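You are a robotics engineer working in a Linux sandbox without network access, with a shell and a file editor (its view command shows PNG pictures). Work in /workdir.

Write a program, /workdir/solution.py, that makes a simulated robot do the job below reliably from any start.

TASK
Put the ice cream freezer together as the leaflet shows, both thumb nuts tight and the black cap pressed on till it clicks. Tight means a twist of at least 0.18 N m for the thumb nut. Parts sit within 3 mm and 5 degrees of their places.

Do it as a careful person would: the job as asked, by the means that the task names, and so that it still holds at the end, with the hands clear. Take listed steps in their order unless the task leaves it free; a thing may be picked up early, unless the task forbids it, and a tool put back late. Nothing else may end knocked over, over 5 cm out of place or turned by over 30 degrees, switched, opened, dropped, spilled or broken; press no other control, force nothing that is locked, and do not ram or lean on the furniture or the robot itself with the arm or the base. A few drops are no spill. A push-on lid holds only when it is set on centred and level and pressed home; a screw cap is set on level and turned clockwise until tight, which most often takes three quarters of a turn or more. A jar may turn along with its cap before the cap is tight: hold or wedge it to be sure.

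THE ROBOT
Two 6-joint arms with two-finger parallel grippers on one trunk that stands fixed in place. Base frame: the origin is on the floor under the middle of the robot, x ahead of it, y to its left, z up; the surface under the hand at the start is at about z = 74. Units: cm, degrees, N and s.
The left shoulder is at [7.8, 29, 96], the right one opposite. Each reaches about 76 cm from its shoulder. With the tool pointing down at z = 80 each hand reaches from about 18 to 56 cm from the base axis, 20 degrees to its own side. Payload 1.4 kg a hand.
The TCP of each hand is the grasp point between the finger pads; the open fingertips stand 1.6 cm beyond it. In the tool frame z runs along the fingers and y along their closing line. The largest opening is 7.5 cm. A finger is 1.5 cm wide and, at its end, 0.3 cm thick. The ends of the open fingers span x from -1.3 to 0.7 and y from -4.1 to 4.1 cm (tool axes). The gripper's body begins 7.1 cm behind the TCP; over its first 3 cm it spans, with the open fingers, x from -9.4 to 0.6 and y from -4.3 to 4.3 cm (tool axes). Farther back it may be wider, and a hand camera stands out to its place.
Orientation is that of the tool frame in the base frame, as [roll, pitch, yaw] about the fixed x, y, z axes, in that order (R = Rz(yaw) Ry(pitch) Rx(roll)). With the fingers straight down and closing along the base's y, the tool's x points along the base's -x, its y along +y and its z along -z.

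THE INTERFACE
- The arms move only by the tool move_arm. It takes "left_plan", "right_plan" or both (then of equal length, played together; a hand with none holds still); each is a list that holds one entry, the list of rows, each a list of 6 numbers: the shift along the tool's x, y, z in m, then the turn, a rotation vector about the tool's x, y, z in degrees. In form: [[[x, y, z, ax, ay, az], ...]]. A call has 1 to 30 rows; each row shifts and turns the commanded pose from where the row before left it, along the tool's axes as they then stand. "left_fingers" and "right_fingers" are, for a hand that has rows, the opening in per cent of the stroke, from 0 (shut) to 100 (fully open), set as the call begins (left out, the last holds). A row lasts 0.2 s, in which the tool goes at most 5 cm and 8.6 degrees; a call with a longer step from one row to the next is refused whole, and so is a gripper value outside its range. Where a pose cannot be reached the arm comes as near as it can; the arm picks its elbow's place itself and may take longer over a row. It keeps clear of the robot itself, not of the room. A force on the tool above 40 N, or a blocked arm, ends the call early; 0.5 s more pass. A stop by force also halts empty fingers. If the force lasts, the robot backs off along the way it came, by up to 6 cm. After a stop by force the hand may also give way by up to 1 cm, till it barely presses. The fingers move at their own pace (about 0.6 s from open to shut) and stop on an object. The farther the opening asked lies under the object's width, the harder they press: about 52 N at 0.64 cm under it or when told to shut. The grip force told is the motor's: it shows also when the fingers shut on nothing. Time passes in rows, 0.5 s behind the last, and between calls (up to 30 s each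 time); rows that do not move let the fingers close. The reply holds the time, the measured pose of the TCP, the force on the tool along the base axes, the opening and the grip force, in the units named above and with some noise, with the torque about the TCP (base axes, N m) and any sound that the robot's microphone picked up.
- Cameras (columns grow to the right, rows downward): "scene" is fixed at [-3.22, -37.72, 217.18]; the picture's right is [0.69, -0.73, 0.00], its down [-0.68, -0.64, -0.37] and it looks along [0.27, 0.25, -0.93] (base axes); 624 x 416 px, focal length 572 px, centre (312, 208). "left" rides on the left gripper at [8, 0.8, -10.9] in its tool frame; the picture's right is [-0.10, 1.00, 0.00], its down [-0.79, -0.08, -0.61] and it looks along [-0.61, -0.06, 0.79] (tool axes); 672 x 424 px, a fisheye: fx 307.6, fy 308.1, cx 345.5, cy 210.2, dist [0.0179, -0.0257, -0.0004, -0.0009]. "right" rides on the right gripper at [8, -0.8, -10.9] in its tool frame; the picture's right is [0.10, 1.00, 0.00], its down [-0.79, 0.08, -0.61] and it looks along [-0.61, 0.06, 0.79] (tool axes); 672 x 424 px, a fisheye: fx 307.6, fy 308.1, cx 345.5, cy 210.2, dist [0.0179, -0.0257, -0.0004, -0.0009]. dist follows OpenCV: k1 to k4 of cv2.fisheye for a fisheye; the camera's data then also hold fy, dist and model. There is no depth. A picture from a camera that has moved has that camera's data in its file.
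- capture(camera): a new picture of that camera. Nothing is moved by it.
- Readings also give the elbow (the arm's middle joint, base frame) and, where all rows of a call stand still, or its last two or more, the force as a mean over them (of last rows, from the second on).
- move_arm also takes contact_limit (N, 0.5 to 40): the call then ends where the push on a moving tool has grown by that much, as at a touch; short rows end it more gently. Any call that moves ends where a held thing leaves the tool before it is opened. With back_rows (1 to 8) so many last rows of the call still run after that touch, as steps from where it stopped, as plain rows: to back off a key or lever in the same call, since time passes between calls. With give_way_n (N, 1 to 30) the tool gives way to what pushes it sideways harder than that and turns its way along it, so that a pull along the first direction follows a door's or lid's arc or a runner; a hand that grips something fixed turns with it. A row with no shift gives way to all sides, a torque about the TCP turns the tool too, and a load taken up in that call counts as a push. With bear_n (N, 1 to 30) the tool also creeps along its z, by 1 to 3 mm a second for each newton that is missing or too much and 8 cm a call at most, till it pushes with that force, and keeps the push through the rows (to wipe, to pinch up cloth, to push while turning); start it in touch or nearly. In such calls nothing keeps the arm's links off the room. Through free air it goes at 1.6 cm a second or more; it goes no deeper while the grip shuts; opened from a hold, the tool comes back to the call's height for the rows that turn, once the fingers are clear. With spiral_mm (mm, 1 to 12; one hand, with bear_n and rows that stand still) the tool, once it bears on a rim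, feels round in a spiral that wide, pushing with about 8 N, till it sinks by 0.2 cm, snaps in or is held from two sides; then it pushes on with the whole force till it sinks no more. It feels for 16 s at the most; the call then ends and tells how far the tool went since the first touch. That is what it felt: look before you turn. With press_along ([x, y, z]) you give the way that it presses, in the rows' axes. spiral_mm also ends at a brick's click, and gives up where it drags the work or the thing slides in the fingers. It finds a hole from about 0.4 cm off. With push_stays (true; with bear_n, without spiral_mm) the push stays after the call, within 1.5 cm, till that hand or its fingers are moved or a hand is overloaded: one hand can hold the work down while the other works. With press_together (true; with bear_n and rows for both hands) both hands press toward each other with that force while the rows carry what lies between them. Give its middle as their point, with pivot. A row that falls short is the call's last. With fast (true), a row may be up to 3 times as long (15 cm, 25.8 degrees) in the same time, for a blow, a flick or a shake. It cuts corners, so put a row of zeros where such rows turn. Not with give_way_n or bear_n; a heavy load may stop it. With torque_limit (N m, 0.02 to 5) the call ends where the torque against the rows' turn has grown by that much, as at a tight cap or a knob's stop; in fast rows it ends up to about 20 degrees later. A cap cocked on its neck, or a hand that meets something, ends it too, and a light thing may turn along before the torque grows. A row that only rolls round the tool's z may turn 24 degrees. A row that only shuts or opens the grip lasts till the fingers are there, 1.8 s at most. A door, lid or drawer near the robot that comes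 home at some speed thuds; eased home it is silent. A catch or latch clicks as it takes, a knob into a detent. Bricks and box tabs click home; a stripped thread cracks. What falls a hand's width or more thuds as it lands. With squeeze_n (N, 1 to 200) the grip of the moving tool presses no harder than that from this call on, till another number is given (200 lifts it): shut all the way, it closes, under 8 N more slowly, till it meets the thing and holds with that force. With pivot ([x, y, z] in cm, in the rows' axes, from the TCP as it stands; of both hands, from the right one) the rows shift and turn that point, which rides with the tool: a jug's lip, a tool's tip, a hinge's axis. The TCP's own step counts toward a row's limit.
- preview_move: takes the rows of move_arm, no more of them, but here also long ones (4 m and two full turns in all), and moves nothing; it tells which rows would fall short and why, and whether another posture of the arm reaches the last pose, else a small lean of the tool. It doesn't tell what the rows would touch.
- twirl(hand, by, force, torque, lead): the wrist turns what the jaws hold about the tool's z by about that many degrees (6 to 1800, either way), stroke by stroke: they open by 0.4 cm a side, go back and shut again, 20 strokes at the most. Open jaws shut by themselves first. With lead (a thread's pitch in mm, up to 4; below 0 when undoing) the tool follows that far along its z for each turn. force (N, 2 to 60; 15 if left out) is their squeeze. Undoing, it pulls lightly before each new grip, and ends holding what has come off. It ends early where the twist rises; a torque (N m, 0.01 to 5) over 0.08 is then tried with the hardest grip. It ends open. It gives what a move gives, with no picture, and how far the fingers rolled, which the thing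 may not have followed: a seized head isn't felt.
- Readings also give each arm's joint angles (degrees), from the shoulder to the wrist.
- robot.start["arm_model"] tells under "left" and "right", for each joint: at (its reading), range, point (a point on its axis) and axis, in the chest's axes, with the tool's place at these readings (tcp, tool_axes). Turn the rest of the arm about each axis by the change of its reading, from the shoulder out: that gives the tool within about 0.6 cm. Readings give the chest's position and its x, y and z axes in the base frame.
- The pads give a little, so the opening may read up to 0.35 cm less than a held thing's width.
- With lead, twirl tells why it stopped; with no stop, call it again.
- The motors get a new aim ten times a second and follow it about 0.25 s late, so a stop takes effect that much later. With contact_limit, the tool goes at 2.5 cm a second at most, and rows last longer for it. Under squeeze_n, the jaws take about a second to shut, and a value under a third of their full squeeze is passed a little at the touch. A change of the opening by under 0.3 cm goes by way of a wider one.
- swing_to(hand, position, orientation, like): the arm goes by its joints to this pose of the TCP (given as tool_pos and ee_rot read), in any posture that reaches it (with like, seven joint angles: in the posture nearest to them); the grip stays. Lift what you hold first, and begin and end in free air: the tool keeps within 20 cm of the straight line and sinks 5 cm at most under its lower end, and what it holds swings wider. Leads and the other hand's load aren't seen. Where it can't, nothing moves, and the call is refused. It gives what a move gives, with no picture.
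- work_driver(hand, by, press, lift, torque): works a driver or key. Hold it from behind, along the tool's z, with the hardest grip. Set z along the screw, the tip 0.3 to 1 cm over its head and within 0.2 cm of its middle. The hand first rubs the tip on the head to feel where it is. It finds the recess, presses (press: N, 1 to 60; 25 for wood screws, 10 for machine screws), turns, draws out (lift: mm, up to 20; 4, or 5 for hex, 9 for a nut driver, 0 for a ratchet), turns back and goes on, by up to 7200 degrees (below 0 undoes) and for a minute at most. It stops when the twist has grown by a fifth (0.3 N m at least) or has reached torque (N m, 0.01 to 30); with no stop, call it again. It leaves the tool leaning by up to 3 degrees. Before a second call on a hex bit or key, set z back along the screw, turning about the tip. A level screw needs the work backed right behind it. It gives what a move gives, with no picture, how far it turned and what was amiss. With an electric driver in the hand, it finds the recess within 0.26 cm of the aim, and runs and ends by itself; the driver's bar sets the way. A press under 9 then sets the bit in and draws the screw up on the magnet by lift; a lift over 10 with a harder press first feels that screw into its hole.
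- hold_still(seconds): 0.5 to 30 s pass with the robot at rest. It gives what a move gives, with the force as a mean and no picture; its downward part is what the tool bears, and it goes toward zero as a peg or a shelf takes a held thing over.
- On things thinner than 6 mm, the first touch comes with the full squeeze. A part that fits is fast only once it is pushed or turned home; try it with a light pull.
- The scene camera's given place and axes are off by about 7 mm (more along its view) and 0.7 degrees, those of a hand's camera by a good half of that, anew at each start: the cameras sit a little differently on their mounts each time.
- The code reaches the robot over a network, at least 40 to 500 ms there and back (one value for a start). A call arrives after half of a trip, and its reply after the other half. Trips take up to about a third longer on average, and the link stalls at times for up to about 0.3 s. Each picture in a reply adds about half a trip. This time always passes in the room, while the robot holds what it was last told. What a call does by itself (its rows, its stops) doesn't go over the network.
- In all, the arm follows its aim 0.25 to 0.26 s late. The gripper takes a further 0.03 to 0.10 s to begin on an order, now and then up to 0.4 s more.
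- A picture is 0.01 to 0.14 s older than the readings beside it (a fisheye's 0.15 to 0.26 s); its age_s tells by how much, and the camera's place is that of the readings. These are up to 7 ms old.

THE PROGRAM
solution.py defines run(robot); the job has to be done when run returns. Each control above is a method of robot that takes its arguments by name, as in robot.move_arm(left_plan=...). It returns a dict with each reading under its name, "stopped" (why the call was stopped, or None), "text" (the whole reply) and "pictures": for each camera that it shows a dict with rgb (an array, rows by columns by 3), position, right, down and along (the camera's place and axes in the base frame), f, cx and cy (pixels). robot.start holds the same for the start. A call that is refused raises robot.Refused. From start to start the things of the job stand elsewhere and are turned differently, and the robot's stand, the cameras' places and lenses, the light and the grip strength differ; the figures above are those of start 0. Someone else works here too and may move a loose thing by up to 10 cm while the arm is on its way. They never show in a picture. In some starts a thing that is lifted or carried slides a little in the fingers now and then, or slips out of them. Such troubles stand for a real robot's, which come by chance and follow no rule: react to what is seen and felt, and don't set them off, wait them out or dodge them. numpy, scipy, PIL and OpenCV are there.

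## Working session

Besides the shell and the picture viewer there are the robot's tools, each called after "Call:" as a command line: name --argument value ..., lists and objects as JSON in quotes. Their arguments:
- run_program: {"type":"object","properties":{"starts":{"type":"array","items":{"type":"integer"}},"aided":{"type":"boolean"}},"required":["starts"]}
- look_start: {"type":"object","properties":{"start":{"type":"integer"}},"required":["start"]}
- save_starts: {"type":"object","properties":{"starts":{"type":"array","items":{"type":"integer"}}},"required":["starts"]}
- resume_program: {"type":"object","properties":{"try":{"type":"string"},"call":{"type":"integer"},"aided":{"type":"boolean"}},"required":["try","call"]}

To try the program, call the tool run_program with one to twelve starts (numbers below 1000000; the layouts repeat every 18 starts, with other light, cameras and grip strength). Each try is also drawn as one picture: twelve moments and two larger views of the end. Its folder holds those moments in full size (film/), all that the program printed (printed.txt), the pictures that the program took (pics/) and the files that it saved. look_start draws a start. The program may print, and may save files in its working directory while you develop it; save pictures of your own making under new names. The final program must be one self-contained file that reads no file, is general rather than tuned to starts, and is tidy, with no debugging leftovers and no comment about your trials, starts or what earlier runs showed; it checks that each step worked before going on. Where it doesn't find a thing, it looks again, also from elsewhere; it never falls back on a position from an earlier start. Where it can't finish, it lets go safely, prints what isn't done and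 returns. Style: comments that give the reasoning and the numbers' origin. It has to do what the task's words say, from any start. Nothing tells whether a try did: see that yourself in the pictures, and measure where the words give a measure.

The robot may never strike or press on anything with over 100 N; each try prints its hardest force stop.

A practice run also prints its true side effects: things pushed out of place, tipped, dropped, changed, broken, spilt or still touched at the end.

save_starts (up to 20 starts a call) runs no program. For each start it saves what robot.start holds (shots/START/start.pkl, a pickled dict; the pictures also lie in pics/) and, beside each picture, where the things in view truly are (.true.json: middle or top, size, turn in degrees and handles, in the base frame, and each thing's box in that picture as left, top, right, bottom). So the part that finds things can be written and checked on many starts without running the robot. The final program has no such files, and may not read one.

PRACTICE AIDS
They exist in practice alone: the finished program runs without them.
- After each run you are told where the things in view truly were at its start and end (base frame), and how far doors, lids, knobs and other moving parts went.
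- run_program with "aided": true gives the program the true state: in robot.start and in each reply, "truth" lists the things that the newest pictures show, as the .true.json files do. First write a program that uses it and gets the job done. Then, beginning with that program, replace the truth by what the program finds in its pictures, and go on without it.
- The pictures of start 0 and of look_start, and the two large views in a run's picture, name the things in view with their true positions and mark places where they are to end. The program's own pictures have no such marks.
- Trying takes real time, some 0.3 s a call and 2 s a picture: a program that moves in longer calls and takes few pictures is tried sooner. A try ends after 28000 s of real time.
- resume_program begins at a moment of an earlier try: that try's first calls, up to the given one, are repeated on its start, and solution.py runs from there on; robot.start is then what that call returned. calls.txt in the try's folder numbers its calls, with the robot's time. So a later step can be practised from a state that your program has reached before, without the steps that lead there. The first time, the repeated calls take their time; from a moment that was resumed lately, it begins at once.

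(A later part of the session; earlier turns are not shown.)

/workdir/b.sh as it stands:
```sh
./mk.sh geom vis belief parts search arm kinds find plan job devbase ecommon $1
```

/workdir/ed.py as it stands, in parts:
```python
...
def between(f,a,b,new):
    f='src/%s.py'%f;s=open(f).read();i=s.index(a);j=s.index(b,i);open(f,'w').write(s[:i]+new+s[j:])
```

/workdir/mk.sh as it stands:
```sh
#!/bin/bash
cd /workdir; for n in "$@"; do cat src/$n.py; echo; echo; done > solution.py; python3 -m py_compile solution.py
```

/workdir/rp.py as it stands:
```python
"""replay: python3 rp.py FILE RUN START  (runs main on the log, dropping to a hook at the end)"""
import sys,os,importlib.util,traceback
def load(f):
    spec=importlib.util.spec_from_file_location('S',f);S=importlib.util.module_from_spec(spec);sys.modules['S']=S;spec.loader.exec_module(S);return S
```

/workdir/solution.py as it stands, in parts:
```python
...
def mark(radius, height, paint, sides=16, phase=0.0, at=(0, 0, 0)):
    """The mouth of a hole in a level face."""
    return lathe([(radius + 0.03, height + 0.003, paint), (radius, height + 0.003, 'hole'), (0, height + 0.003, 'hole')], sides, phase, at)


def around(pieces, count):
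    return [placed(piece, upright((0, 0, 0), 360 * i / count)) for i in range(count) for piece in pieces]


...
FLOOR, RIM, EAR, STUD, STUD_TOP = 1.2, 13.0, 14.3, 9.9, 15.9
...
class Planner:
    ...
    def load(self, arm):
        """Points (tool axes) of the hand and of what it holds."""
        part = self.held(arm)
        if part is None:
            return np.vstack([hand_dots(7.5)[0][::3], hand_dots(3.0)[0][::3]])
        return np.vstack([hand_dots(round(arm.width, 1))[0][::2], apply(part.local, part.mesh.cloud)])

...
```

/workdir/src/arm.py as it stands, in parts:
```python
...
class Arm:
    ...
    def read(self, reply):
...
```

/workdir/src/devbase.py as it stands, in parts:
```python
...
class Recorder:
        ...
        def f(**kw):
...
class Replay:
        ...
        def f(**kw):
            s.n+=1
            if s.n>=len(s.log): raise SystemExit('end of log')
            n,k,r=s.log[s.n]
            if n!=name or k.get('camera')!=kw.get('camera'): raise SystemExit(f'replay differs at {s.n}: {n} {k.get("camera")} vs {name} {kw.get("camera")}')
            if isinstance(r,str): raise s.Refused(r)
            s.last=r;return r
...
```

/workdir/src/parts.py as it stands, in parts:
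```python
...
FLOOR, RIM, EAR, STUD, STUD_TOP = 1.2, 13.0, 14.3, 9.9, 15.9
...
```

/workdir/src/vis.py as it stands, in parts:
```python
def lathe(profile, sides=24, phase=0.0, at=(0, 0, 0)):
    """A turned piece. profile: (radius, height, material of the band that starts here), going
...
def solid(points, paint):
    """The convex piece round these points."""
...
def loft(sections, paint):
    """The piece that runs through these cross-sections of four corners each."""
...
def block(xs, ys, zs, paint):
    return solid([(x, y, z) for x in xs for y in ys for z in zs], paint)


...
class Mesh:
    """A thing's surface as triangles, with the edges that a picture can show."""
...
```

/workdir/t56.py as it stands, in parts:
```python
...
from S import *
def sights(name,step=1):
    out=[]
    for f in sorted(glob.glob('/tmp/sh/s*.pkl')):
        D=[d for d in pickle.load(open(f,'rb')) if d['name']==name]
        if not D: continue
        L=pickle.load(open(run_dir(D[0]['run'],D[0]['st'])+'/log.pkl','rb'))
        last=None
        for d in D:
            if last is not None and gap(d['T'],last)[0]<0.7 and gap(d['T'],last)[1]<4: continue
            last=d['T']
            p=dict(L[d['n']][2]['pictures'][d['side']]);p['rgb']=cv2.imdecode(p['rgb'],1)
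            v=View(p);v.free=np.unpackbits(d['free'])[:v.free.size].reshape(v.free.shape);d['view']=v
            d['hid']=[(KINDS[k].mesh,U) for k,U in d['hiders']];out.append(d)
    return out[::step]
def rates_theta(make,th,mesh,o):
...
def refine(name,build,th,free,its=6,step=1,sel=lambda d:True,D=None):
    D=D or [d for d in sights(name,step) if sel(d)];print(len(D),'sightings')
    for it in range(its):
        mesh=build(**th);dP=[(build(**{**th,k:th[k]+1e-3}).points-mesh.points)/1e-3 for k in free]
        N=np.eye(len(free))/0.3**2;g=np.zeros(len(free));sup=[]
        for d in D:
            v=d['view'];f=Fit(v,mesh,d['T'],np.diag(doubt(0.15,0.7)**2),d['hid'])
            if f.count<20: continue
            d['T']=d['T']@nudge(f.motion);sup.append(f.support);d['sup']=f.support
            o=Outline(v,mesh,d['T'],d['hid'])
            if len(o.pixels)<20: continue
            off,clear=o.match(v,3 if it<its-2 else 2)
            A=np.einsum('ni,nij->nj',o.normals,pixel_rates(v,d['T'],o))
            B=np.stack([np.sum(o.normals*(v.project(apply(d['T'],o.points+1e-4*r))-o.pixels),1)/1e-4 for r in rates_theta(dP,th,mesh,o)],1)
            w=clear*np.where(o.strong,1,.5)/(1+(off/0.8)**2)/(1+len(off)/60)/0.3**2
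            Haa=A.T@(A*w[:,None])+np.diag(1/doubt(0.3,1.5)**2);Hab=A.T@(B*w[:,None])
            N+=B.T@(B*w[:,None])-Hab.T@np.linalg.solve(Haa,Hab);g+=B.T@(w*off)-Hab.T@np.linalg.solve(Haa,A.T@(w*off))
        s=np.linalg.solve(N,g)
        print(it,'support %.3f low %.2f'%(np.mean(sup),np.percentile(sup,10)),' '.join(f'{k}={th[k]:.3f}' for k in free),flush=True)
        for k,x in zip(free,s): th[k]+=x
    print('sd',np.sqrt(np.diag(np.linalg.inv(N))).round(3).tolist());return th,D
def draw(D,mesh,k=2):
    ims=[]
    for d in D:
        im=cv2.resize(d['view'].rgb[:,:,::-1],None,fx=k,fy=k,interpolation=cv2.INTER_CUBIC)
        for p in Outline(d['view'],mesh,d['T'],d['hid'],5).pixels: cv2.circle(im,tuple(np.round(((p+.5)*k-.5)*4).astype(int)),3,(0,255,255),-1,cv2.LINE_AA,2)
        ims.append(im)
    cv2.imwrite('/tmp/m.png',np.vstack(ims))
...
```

View /tmp/m.png

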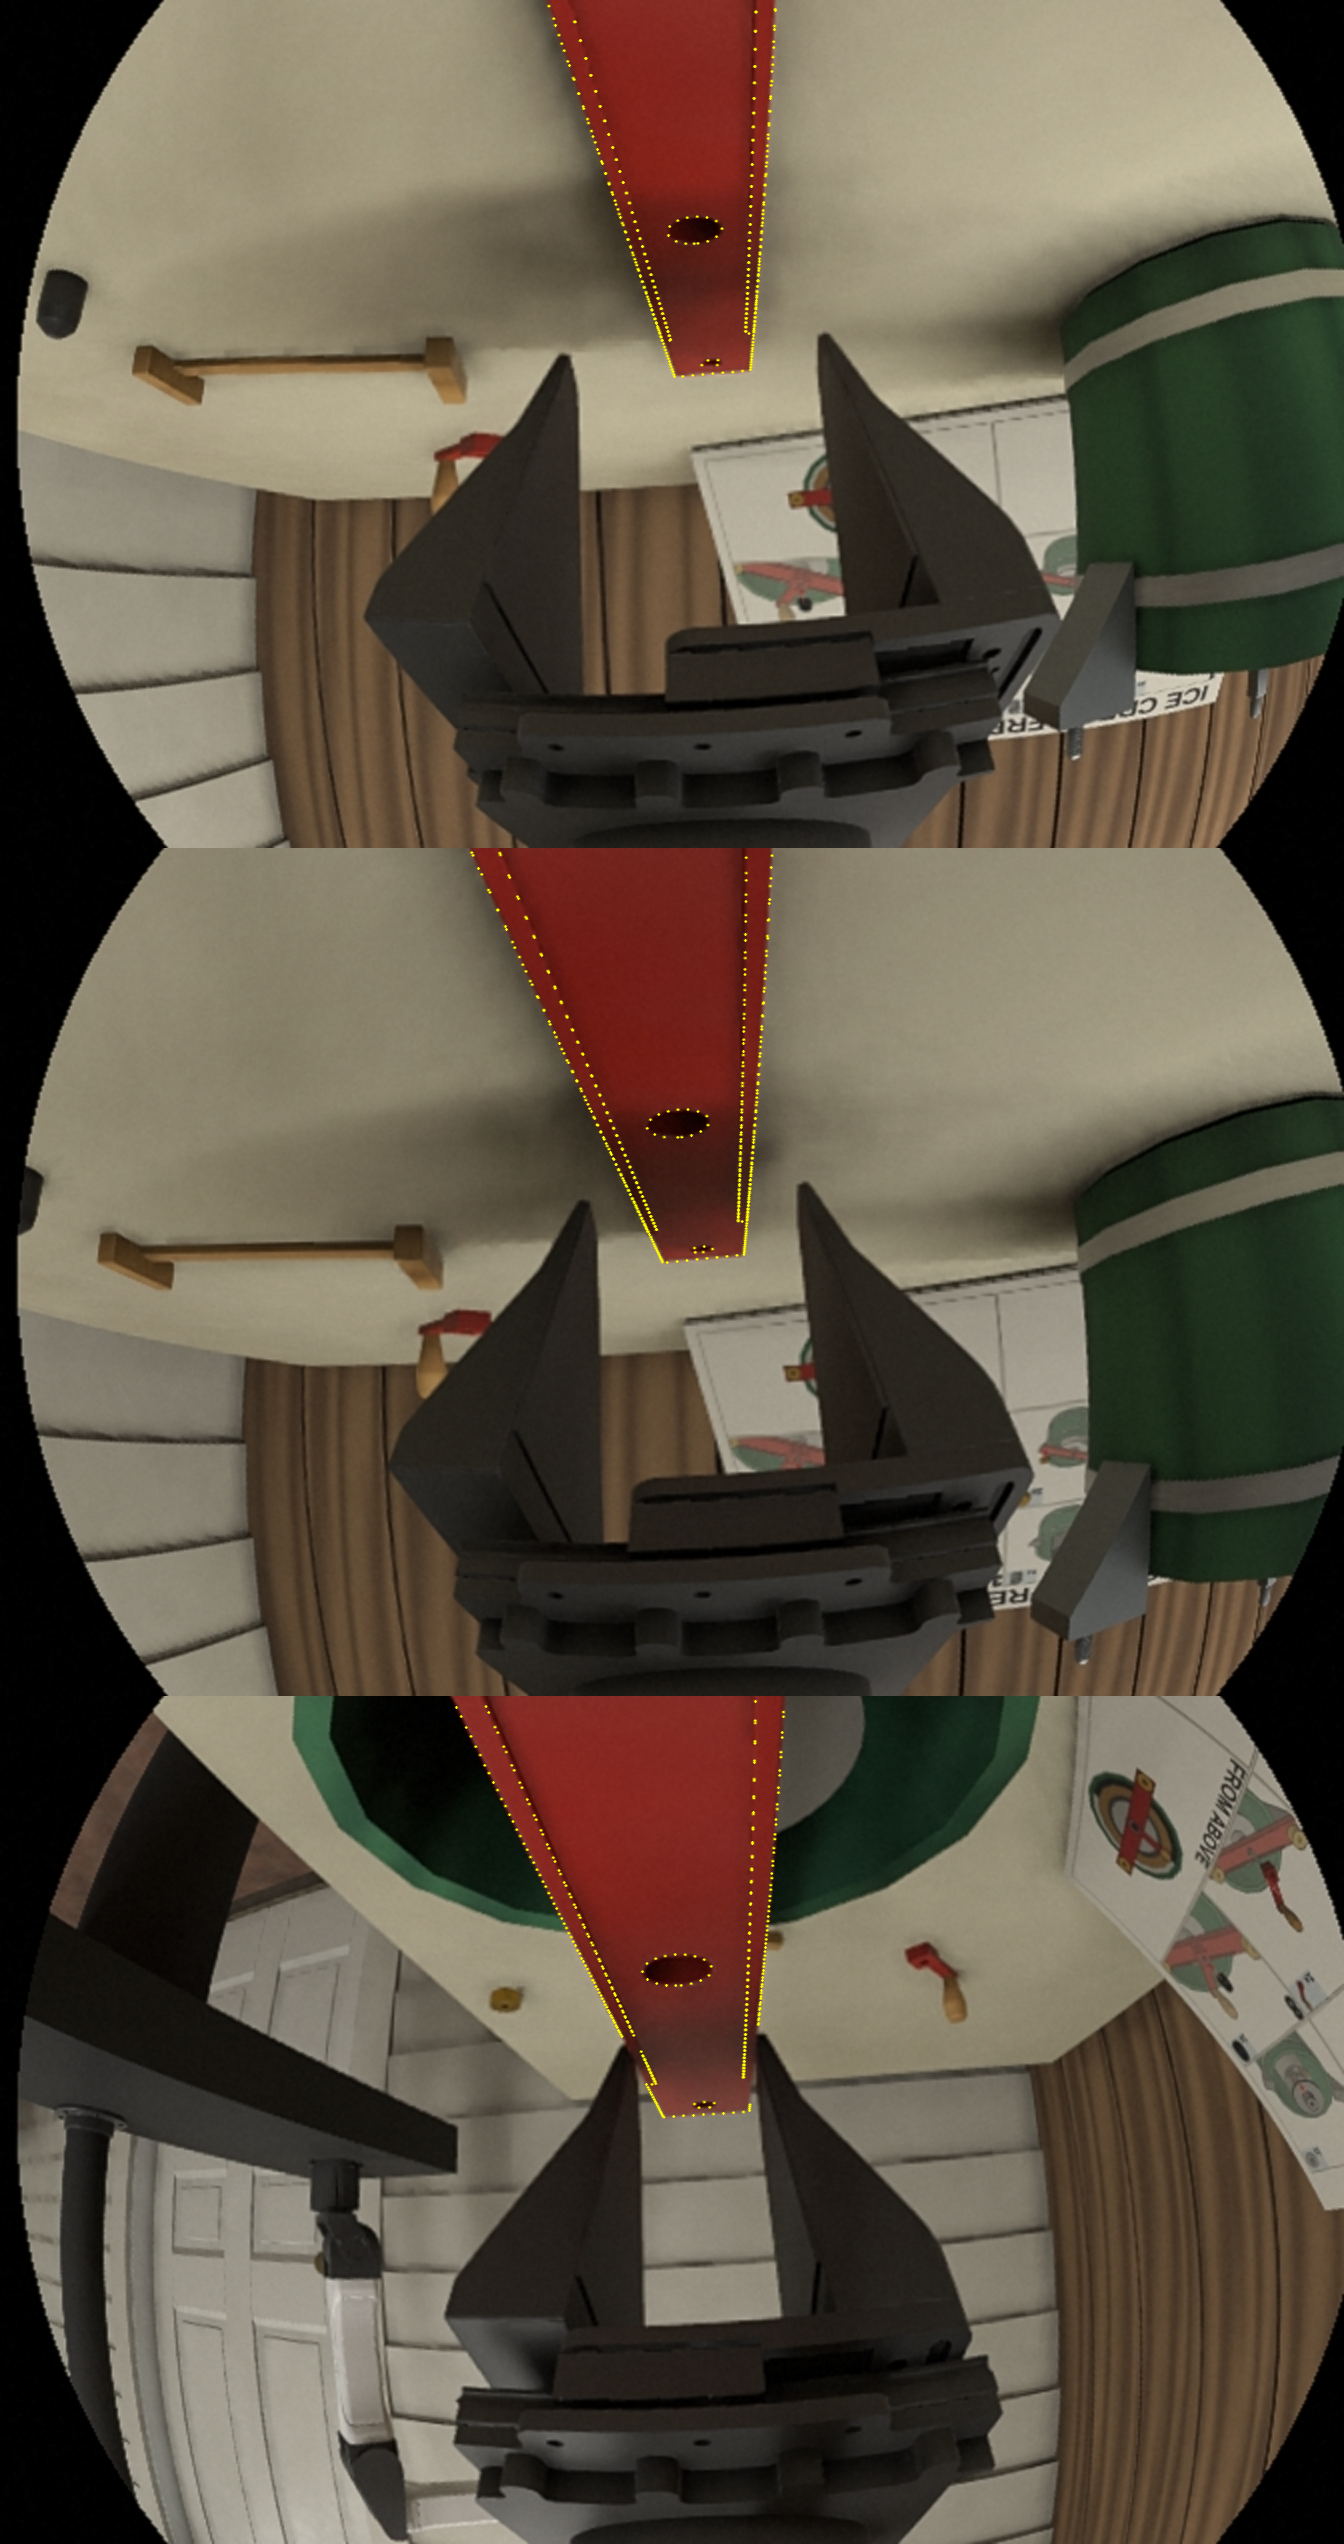

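```bash
cd /workdir && cat > /tmp/p.py <<'E'
from ed import *
between('vis','def loft(','def block(','''def loft(sections, paint):
    """The piece that runs through these cross-sections, of which the first and the last are convex."""
    points, n = np.vstack(sections), len(sections[0])
    last = len(points) - n
    faces = [face for i in range(1, n - 1) for face in ((0, i + 1, i), (last, last + i, last + i + 1))]
    for j, i in product(range(0, last, n), range(n)):
        a, b, c, d = j + i, j + (i + 1) % n, j + n + (i + 1) % n, j + n + i
        hollow = np.cross(points[b] - points[a], points[c] - points[a]) @ (points[d] - points[a]) > 0
        faces += [(a, b, d), (b, c, d)] if hollow else [(a, b, c), (a, c, d)]
    return points, np.array(faces), [paint] * len(faces)


''')
E
cat ed.py; PYTHONPATH=. python3 /tmp/p.py; grep -n -A14 '^def loft' src/vis.py; ./b.sh m1; cp solution.py /tmp/new.py
python3 -c "
import json
for t in json.load(open('shots/0/pics/000_scene.true.json'))['things']: print(t['name'],t['size'],t.get('foot_top_z'))"
cat > t57.py <<'E'
import t56
from t56 import *
N=load('/tmp/new.py')
def bridge(L,W,H,RL,RH,hole,eye):
    sec=lambda x,h:[(x,-W,0),(x,W,0),(x,W,H+h),(x,0.7,H),(x,-0.7,H),(x,-W,H+h)]
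    return Mesh(N.loft([sec(-L,0),sec(-RL-.1,0),sec(-RL+.1,RH),sec(RL-.1,RH),sec(RL+.1,0),sec(L,0)],'red'),mark(hole,H,'red'),*around([mark(eye,H,'red',at=(STUD,0,0))],2))
th=dict(L=11.3,W=1.5,H=0.78,RL=7,RH=0.07,hole=0.61,eye=0.39)
th,D=refine('bridge',bridge,th,[k for k in th if k!='RL'],its=12,sel=lambda d:np.linalg.norm(d['T'][:3,3])<22)
print([(d['st'],d['n'],round(d['sup'],2)) for d in D if d['held']])
draw([d for d in D if d['st']==14][-1:]+[d for d in D if d['st']==21 and d['held']][-1:],bridge(**th))
E
python3 t57.py
```

```text
def sub(f,a,b,n=1):
    f='src/%s.py'%f;s=open(f).read();assert s.count(a)>=1,(f,a);open(f,'w').write(s.replace(a,b,n))
def between(f,a,b,new):
    f='src/%s.py'%f;s=open(f).read();i=s.index(a);j=s.index(b,i);open(f,'w').write(s[:i]+new+s[j:])
28:def loft(sections, paint):
29-    """The piece that runs through these cross-sections, of which the first and the last are convex."""
30-    points, n = np.vstack(sections), len(sections[0])
31-    last = len(points) - n
32-    faces = [face for i in range(1, n - 1) for face in ((0, i + 1, i), (last, last + i, last + i + 1))]
33-    for j, i in product(range(0, last, n), range(n)):
34-        a, b, c, d = j + i, j + (i + 1) % n, j + n + (i + 1) % n, j + n + i
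35-        hollow = np.cross(points[b] - points[a], points[c] - points[a]) @ (points[d] - points[a]) > 0
36-        faces += [(a, b, d), (b, c, d)] if hollow else [(a, b, c), (a, c, d)]
37-    return points, np.array(faces), [paint] * len(faces)
38-
39-
40-def block(xs, ys, zs, paint):
41-    return solid([(x, y, z) for x in xs for y in ys for z in zs], paint)
42-
freezer pail [22.6, 17.2, 15.9] [74.0, 89.9]
cream canister [8.0, 8.0, 11.2] [74.0, 85.2]
dasher [7.0, 7.0, 15.8] [74.0, 89.8]
canister lid [8.5, 8.5, 2.4] [74.0, 76.3]
bridge [22.6, 3.0, 0.9] [75.2, 76.1]
crank [8.0, 2.2, 5.0] [74.0, 79.0]
thumb nut [2.8, 2.8, 1.5] [74.0, 75.5]
thumb nut [2.8, 2.8, 1.5] [74.0, 75.5]
crank cap [1.9, 1.9, 1.8] [74.0, 75.8]
bridge rest [14.0, 5.0, 1.2] [74.0, 75.2]
111 sightings
0 support 0.923 low 0.85 L=11.300 W=1.500 H=0.780 RH=0.070 hole=0.610 eye=0.390
1 support 0.931 low 0.88 L=11.290 W=1.490 H=0.765 RH=0.097 hole=0.608 eye=0.392
2 support 0.937 low 0.89 L=11.287 W=1.487 H=0.757 RH=0.112 hole=0.607 eye=0.393
3 support 0.939 low 0.89 L=11.286 W=1.485 H=0.755 RH=0.119 hole=0.606 eye=0.392
4 support 0.939 low 0.89 L=11.285 W=1.484 H=0.754 RH=0.122 hole=0.606 eye=0.392
5 support 0.939 low 0.90 L=11.285 W=1.483 H=0.754 RH=0.123 hole=0.606 eye=0.392
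6 support 0.939 low 0.89 L=11.284 W=1.483 H=0.754 RH=0.124 hole=0.606 eye=0.392
7 support 0.939 low 0.90 L=11.284 W=1.483 H=0.755 RH=0.124 hole=0.605 eye=0.392
8 support 0.940 low 0.89 L=11.283 W=1.483 H=0.755 RH=0.125 hole=0.605 eye=0.392
9 support 0.940 low 0.89 L=11.283 W=1.482 H=0.757 RH=0.125 hole=0.605 eye=0.392
10 support 0.940 low 0.90 L=11.282 W=1.482 H=0.757 RH=0.126 hole=0.606 eye=0.392
11 support 0.941 low 0.90 L=11.280 W=1.482 H=0.759 RH=0.127 hole=0.606 eye=0.392
sd [0.003, 0.001, 0.002, 0.002, 0.002, 0.001]
[(12, 147, np.float64(0.95)), (14, 176, np.float64(0.95)), (14, 196, np.float64(0.94)), (19, 149, np.float64(0.89)), (20, 151, np.float64(0.92)), (20, 171, np.float64(0.88)), (21, 143, np.float64(0.9)), (23, 139, np.float64(0.94))]
```

```bash
cd /workdir && cat > /tmp/p.py <<'E'
from ed import *
between('parts','BRIDGE = ','REST = ','''BRIDGE = Mesh(  # its middle has a low rail along each side
    loft([[(x, -1.485, 0), (x, 1.485, 0), (x, 1.485, 0.76 + rail), (x, 0.7, 0.76), (x, -0.7, 0.76), (x, -1.485, 0.76 + rail)]
          for x, rail in ((-11.28, 0), (-7.1, 0), (-6.9, 0.125), (6.9, 0.125), (7.1, 0), (11.28, 0))], 'red'),
    mark(0.605, 0.76, 'red'), *around([mark(0.39, 0.76, 'red', at=(STUD, 0, 0))], 2))
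''')
E
PYTHONPATH=. python3 /tmp/p.py; ./b.sh m1
cat > t58.py <<'E'
import pickle,glob,numpy as np
D=[d for f in glob.glob('/tmp/sh/s*.pkl') for d in pickle.load(open(f,'rb'))]
for name in 'pail canister dasher lid bridge nut crank cap rest'.split():
    for held in (False,True):
        s=[d['support'] for d in D if d['name']==name and d['held']==held and np.linalg.norm(d['T'][:3,3])<(30 if name in('pail','dasher','canister') else 22)]
        if s: print(name,held,len(s),np.percentile(s,[5,25,50,75]).round(2))
E
python3 t58.py
```

```text
pail False 368 [0.77 0.86 0.92 0.97]
canister False 34 [0.76 0.84 0.91 0.95]
canister True 47 [0.77 0.93 0.97 0.98]
dasher False 38 [0.7  0.78 0.84 0.85]
dasher True 37 [0.76 0.82 0.84 0.86]
lid False 20 [0.69 0.76 0.81 0.88]
lid True 56 [0.73 0.84 0.87 0.91]
bridge False 219 [0.59 0.66 0.74 0.81]
bridge True 66 [0.63 0.69 0.73 0.85]
nut False 204 [0.88 0.94 0.96 0.98]
nut True 94 [0.89 0.94 0.96 0.98]
crank False 16 [0.73 0.86 0.89 0.94]
crank True 32 [0.72 0.85 0.87 0.9 ]
cap False 12 [0.9  0.95 0.97 0.98]
cap True 22 [0.9  0.93 0.96 1.  ]
```

```bash
cd /workdir && cat > t59.py <<'E'
from t56 import *
def pail(r0,h1,r1,h2,r2,h3,r3,h4,r4,R,rim,Ri,ew,ear,eo,eh,el,er,sr,stud,top):
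    return Mesh(lathe([(0, 0, 'green'), (r0, 0, 'green'), (r1, h1, 'hoop'), (r2, h2, 'green'), (r3, h3, 'hoop'),
           (r4, h4, 'green'), (R, rim, 'green'), (Ri, rim, 'green'), (6.77, FLOOR, 'wood'), (0, FLOOR, 'wood')], 16),
    lathe([(5, FLOOR, 'iron'), (5, 2.3, 'iron'), (4.08, 2.3, 'iron'), (4.08, FLOOR, 'iron')], 32),
    *around([solid([(x, y, z) for y in (-ew, ew) for x, z in ((er, ear), (eo, ear), (eo, eh), (8.27, el))], 'iron'),
             lathe([(sr, ear, 'tin'), (sr, top-.08, 'tin'), (0.2, top, 'tin'), (0, top, 'tin')], 12, at=(stud, 0, 0))], 2))
def lid(r0,h0,R,h1,k,kh,hole): return Mesh(lathe([(0, 0, 'tin'), (r0, 0, 'tin'), (r0, h0, 'tin'), (R, h0, 'tin'), (R, h1, 'tin'), (k, h1, 'tin'),(k, kh, 'tin'), (hole, kh, 'hole'), (0, kh, 'hole')], 40))
def crank(a,h,sq,L,w,z0,z1,r1,r2,r3,r4,r5,top,x): return Mesh(block((-a,a),(-a,a),(0,h),'red'),mark(sq,h,'red',4,45),block((a,L),(-w,w),(z0,z1),'red'),
    lathe([(r1,z1,'wood'),(r2,2,'wood'),(r3,3.35,'wood'),(r4,4.6,'wood'),(r5,top,'wood'),(0,top,'wood')],20,at=(x,0,0)))
def nut(r0,h0,R,H,hole): return Mesh(lathe([(0, 0, 'hole'), (0.36, 0, 'brass'), (r0, 0, 'brass'), (r0, h0, 'brass'), (R, h0, 'brass'), (R, H, 'brass'),(hole, H, 'hole'), (0, H, 'hole')], 12))
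w=sys.argv[1]
if w=='pail':
    th=dict(r0=7.6,h1=1.92,r1=7.75,h2=2.82,r2=7.82,h3=9.96,r3=8.37,h4=10.87,r4=8.44,R=8.61,rim=13.,Ri=7.7,ew=1.3,ear=14.3,eo=11.3,eh=13.48,el=9.47,er=8.3,sr=.28,stud=9.9,top=15.9)
    th,D=refine('pail',pail,th,[k for k in th if k not in('eo','ear')],its=6,step=3,sel=lambda d:np.linalg.norm(d['T'][:3,3])<36);m=pail(**th)
if w=='lid':
    th=dict(r0=3.6,h0=.58,R=4.26,h1=.84,k=1.6,kh=2.3,hole=.57);th,D=refine('lid',lid,th,['h0','h1','k','kh','hole'],sel=lambda d:np.linalg.norm(d['T'][:3,3])<25);m=lid(**th)
if w=='crank':
    th=dict(a=1.1,h=1.2,sq=.555,L=6.73,w=.66,z0=.04,z1=.63,r1=.57,r2=.81,r3=1.085,r4=.95,r5=.77,top=4.92,x=5.79);th,D=refine('crank',crank,th,[k for k in th if k not in('x',)],sel=lambda d:np.linalg.norm(d['T'][:3,3])<25);m=crank(**th)
if w=='nut':
    th=dict(r0=.85,h0=.4,R=1.4,H=1.49,hole=.32);th,D=refine('nut',nut,th,['r0','h0','H','hole'],sel=lambda d:np.linalg.norm(d['T'][:3,3])<22);m=nut(**th)
D=sorted([d for d in D if 'sup' in d],key=lambda d:d['sup']);print([(d['st'],d['n'],round(float(d['sup']),2)) for d in D[:8]])
draw(D[1:6:2],m);import shutil;shutil.move('/tmp/m.png',f'/tmp/m_{w}.png')
E
export OMP_NUM_THREADS=1 OPENBLAS_NUM_THREADS=1; (python3 t59.py pail >/tmp/a1 2>&1) & (for p in lid crank nut; do python3 t59.py $p; done >/tmp/a2 2>&1); wait; cat /tmp/a1 /tmp/a2
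```

```text
28 sightings
0 support 0.835 low 0.72 h0=0.580 h1=0.840 k=1.600 kh=2.300 hole=0.570
1 support 0.833 low 0.71 h0=0.568 h1=0.844 k=1.602 kh=2.302 hole=0.570
2 support 0.833 low 0.71 h0=0.562 h1=0.843 k=1.602 kh=2.300 hole=0.569
3 support 0.833 low 0.71 h0=0.555 h1=0.837 k=1.602 kh=2.295 hole=0.569
4 support 0.834 low 0.71 h0=0.551 h1=0.833 k=1.602 kh=2.291 hole=0.569
5 support 0.833 low 0.71 h0=0.549 h1=0.834 k=1.603 kh=2.291 hole=0.569
sd [0.011, 0.011, 0.002, 0.011, 0.002]
[(23, 129, 0.69), (20, 99, 0.69), (19, 106, 0.71), (19, 136, 0.71), (20, 139, 0.74), (12, 137, 0.75), (21, 132, 0.75), (19, 104, 0.76)]
24 sightings
0 support 0.895 low 0.83 a=1.100 h=1.200 sq=0.555 L=6.730 w=0.660 z0=0.040 z1=0.630 r1=0.570 r2=0.810 r3=1.085 r4=0.950 r5=0.770 top=4.920
1 support 0.903 low 0.85 a=1.102 h=1.196 sq=0.553 L=6.710 w=0.671 z0=-0.017 z1=0.578 r1=0.574 r2=0.824 r3=1.085 r4=0.947 r5=0.775 top=4.901
2 support 0.906 low 0.85 a=1.102 h=1.196 sq=0.552 L=6.696 w=0.676 z0=-0.049 z1=0.548 r1=0.573 r2=0.828 r3=1.085 r4=0.944 r5=0.776 top=4.889
3 support 0.905 low 0.84 a=1.102 h=1.195 sq=0.552 L=6.688 w=0.678 z0=-0.066 z1=0.528 r1=0.573 r2=0.829 r3=1.085 r4=0.943 r5=0.779 top=4.882
4 support 0.909 low 0.84 a=1.102 h=1.195 sq=0.552 L=6.686 w=0.678 z0=-0.071 z1=0.519 r1=0.575 r2=0.829 r3=1.085 r4=0.943 r5=0.781 top=4.879
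5 support 0.907 low 0.82 a=1.102 h=1.194 sq=0.552 L=6.683 w=0.679 z0=-0.073 z1=0.509 r1=0.574 r2=0.828 r3=1.085 r4=0.942 r5=0.781 top=4.876
sd [0.002, 0.005, 0.003, 0.008, 0.002, 0.012, 0.011, 0.005, 0.003, 0.003, 0.004, 0.005, 0.01]
[(19, 517, 0.64), (19, 495, 0.79), (19, 501, 0.8), (20, 576, 0.87), (20, 556, 0.88), (12, 481, 0.9), (12, 508, 0.9), (23, 434, 0.9)]
215 sightings
0 support 0.958 low 0.91 r0=0.850 h0=0.400 H=1.490 hole=0.320
1 support 0.960 low 0.92 r0=0.830 h0=0.386 H=1.492 hole=0.317
2 support 0.960 low 0.92 r0=0.799 h0=0.392 H=1.502 hole=0.317
3 support 0.960 low 0.92 r0=0.784 h0=0.397 H=1.507 hole=0.316
4 support 0.961 low 0.92 r0=0.773 h0=0.400 H=1.511 hole=0.317
5 support 0.961 low 0.93 r0=0.769 h0=0.402 H=1.513 hole=0.316
sd [0.013, 0.008, 0.008, 0.001]
[(12, 360, 0.83), (20, 214, 0.86), (12, 457, 0.86), (20, 324, 0.86), (12, 373, 0.86), (19, 429, 0.88), (12, 451, 0.89), (12, 427, 0.89)]
```

```bash
cd /workdir && cat /tmp/a1; free -m; ls /tmp/m_*
```

```text
               total        used        free      shared  buff/cache   available
Mem:            3984         359        3627          13         221        3625
Swap:              0           0           0
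/tmp/m_crank.png
/tmp/m_lid.png
/tmp/m_nut.png
```

```bash
cd /workdir && python3 - <<'E'
s=open('t56.py').read()
s=s.replace("def sights(name,step=1):\n    out=[]","def sights(name,step=1,sel=None):\n    out=[];c=0").replace("            last=d['T']\n","            last=d['T']\n            if not sel(d): continue\n            c+=1\n            if c%step: continue\n").replace("return out[::step]","return out").replace("[d for d in sights(name,step) if sel(d)]","sights(name,step,sel)").replace("            if f.count<20: continue","            v.maps={}\n            if f.count<20: continue")
open('t56.py','w').write(s)
E
python3 t59.py pail
```

```text
96 sightings
0 support 0.905 low 0.84 r0=7.600 h1=1.920 r1=7.750 h2=2.820 r2=7.820 h3=9.960 r3=8.370 h4=10.870 r4=8.440 R=8.610 rim=13.000 Ri=7.700 ew=1.300 eh=13.480 el=9.470 er=8.300 sr=0.280 stud=9.900 top=15.900
1 support 0.912 low 0.84 r0=7.560 h1=1.889 r1=7.733 h2=2.784 r2=7.804 h3=9.917 r3=8.370 h4=10.835 r4=8.442 R=8.605 rim=13.002 Ri=7.697 ew=1.305 eh=13.490 el=9.462 er=8.301 sr=0.281 stud=9.897 top=15.894
2 support 0.914 low 0.84 r0=7.531 h1=1.876 r1=7.726 h2=2.768 r2=7.798 h3=9.903 r3=8.376 h4=10.821 r4=8.445 R=8.603 rim=13.003 Ri=7.695 ew=1.304 eh=13.492 el=9.457 er=8.300 sr=0.282 stud=9.895 top=15.894
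3 support 0.916 low 0.84 r0=7.511 h1=1.876 r1=7.727 h2=2.764 r2=7.797 h3=9.901 r3=8.383 h4=10.818 r4=8.450 R=8.601 rim=13.004 Ri=7.694 ew=1.304 eh=13.493 el=9.455 er=8.298 sr=0.283 stud=9.893 top=15.893
4 support 0.920 low 0.85 r0=7.495 h1=1.879 r1=7.731 h2=2.764 r2=7.799 h3=9.905 r3=8.391 h4=10.820 r4=8.458 R=8.601 rim=13.005 Ri=7.694 ew=1.304 eh=13.494 el=9.456 er=8.298 sr=0.283 stud=9.892 top=15.894
5 support 0.927 low 0.86 r0=7.486 h1=1.885 r1=7.738 h2=2.766 r2=7.801 h3=9.914 r3=8.403 h4=10.827 r4=8.470 R=8.600 rim=13.005 Ri=7.693 ew=1.304 eh=13.493 el=9.456 er=8.297 sr=0.285 stud=9.892 top=15.894
sd [0.007, 0.006, 0.005, 0.006, 0.004, 0.005, 0.003, 0.005, 0.003, 0.002, 0.003, 0.002, 0.002, 0.008, 0.007, 0.003, 0.002, 0.004, 0.005]
[(21, 292, 0.81), (21, 95, 0.83), (19, 364, 0.84), (20, 206, 0.85), (12, 50, 0.85), (21, 181, 0.85), (19, 132, 0.86), (21, 34, 0.86)]
```

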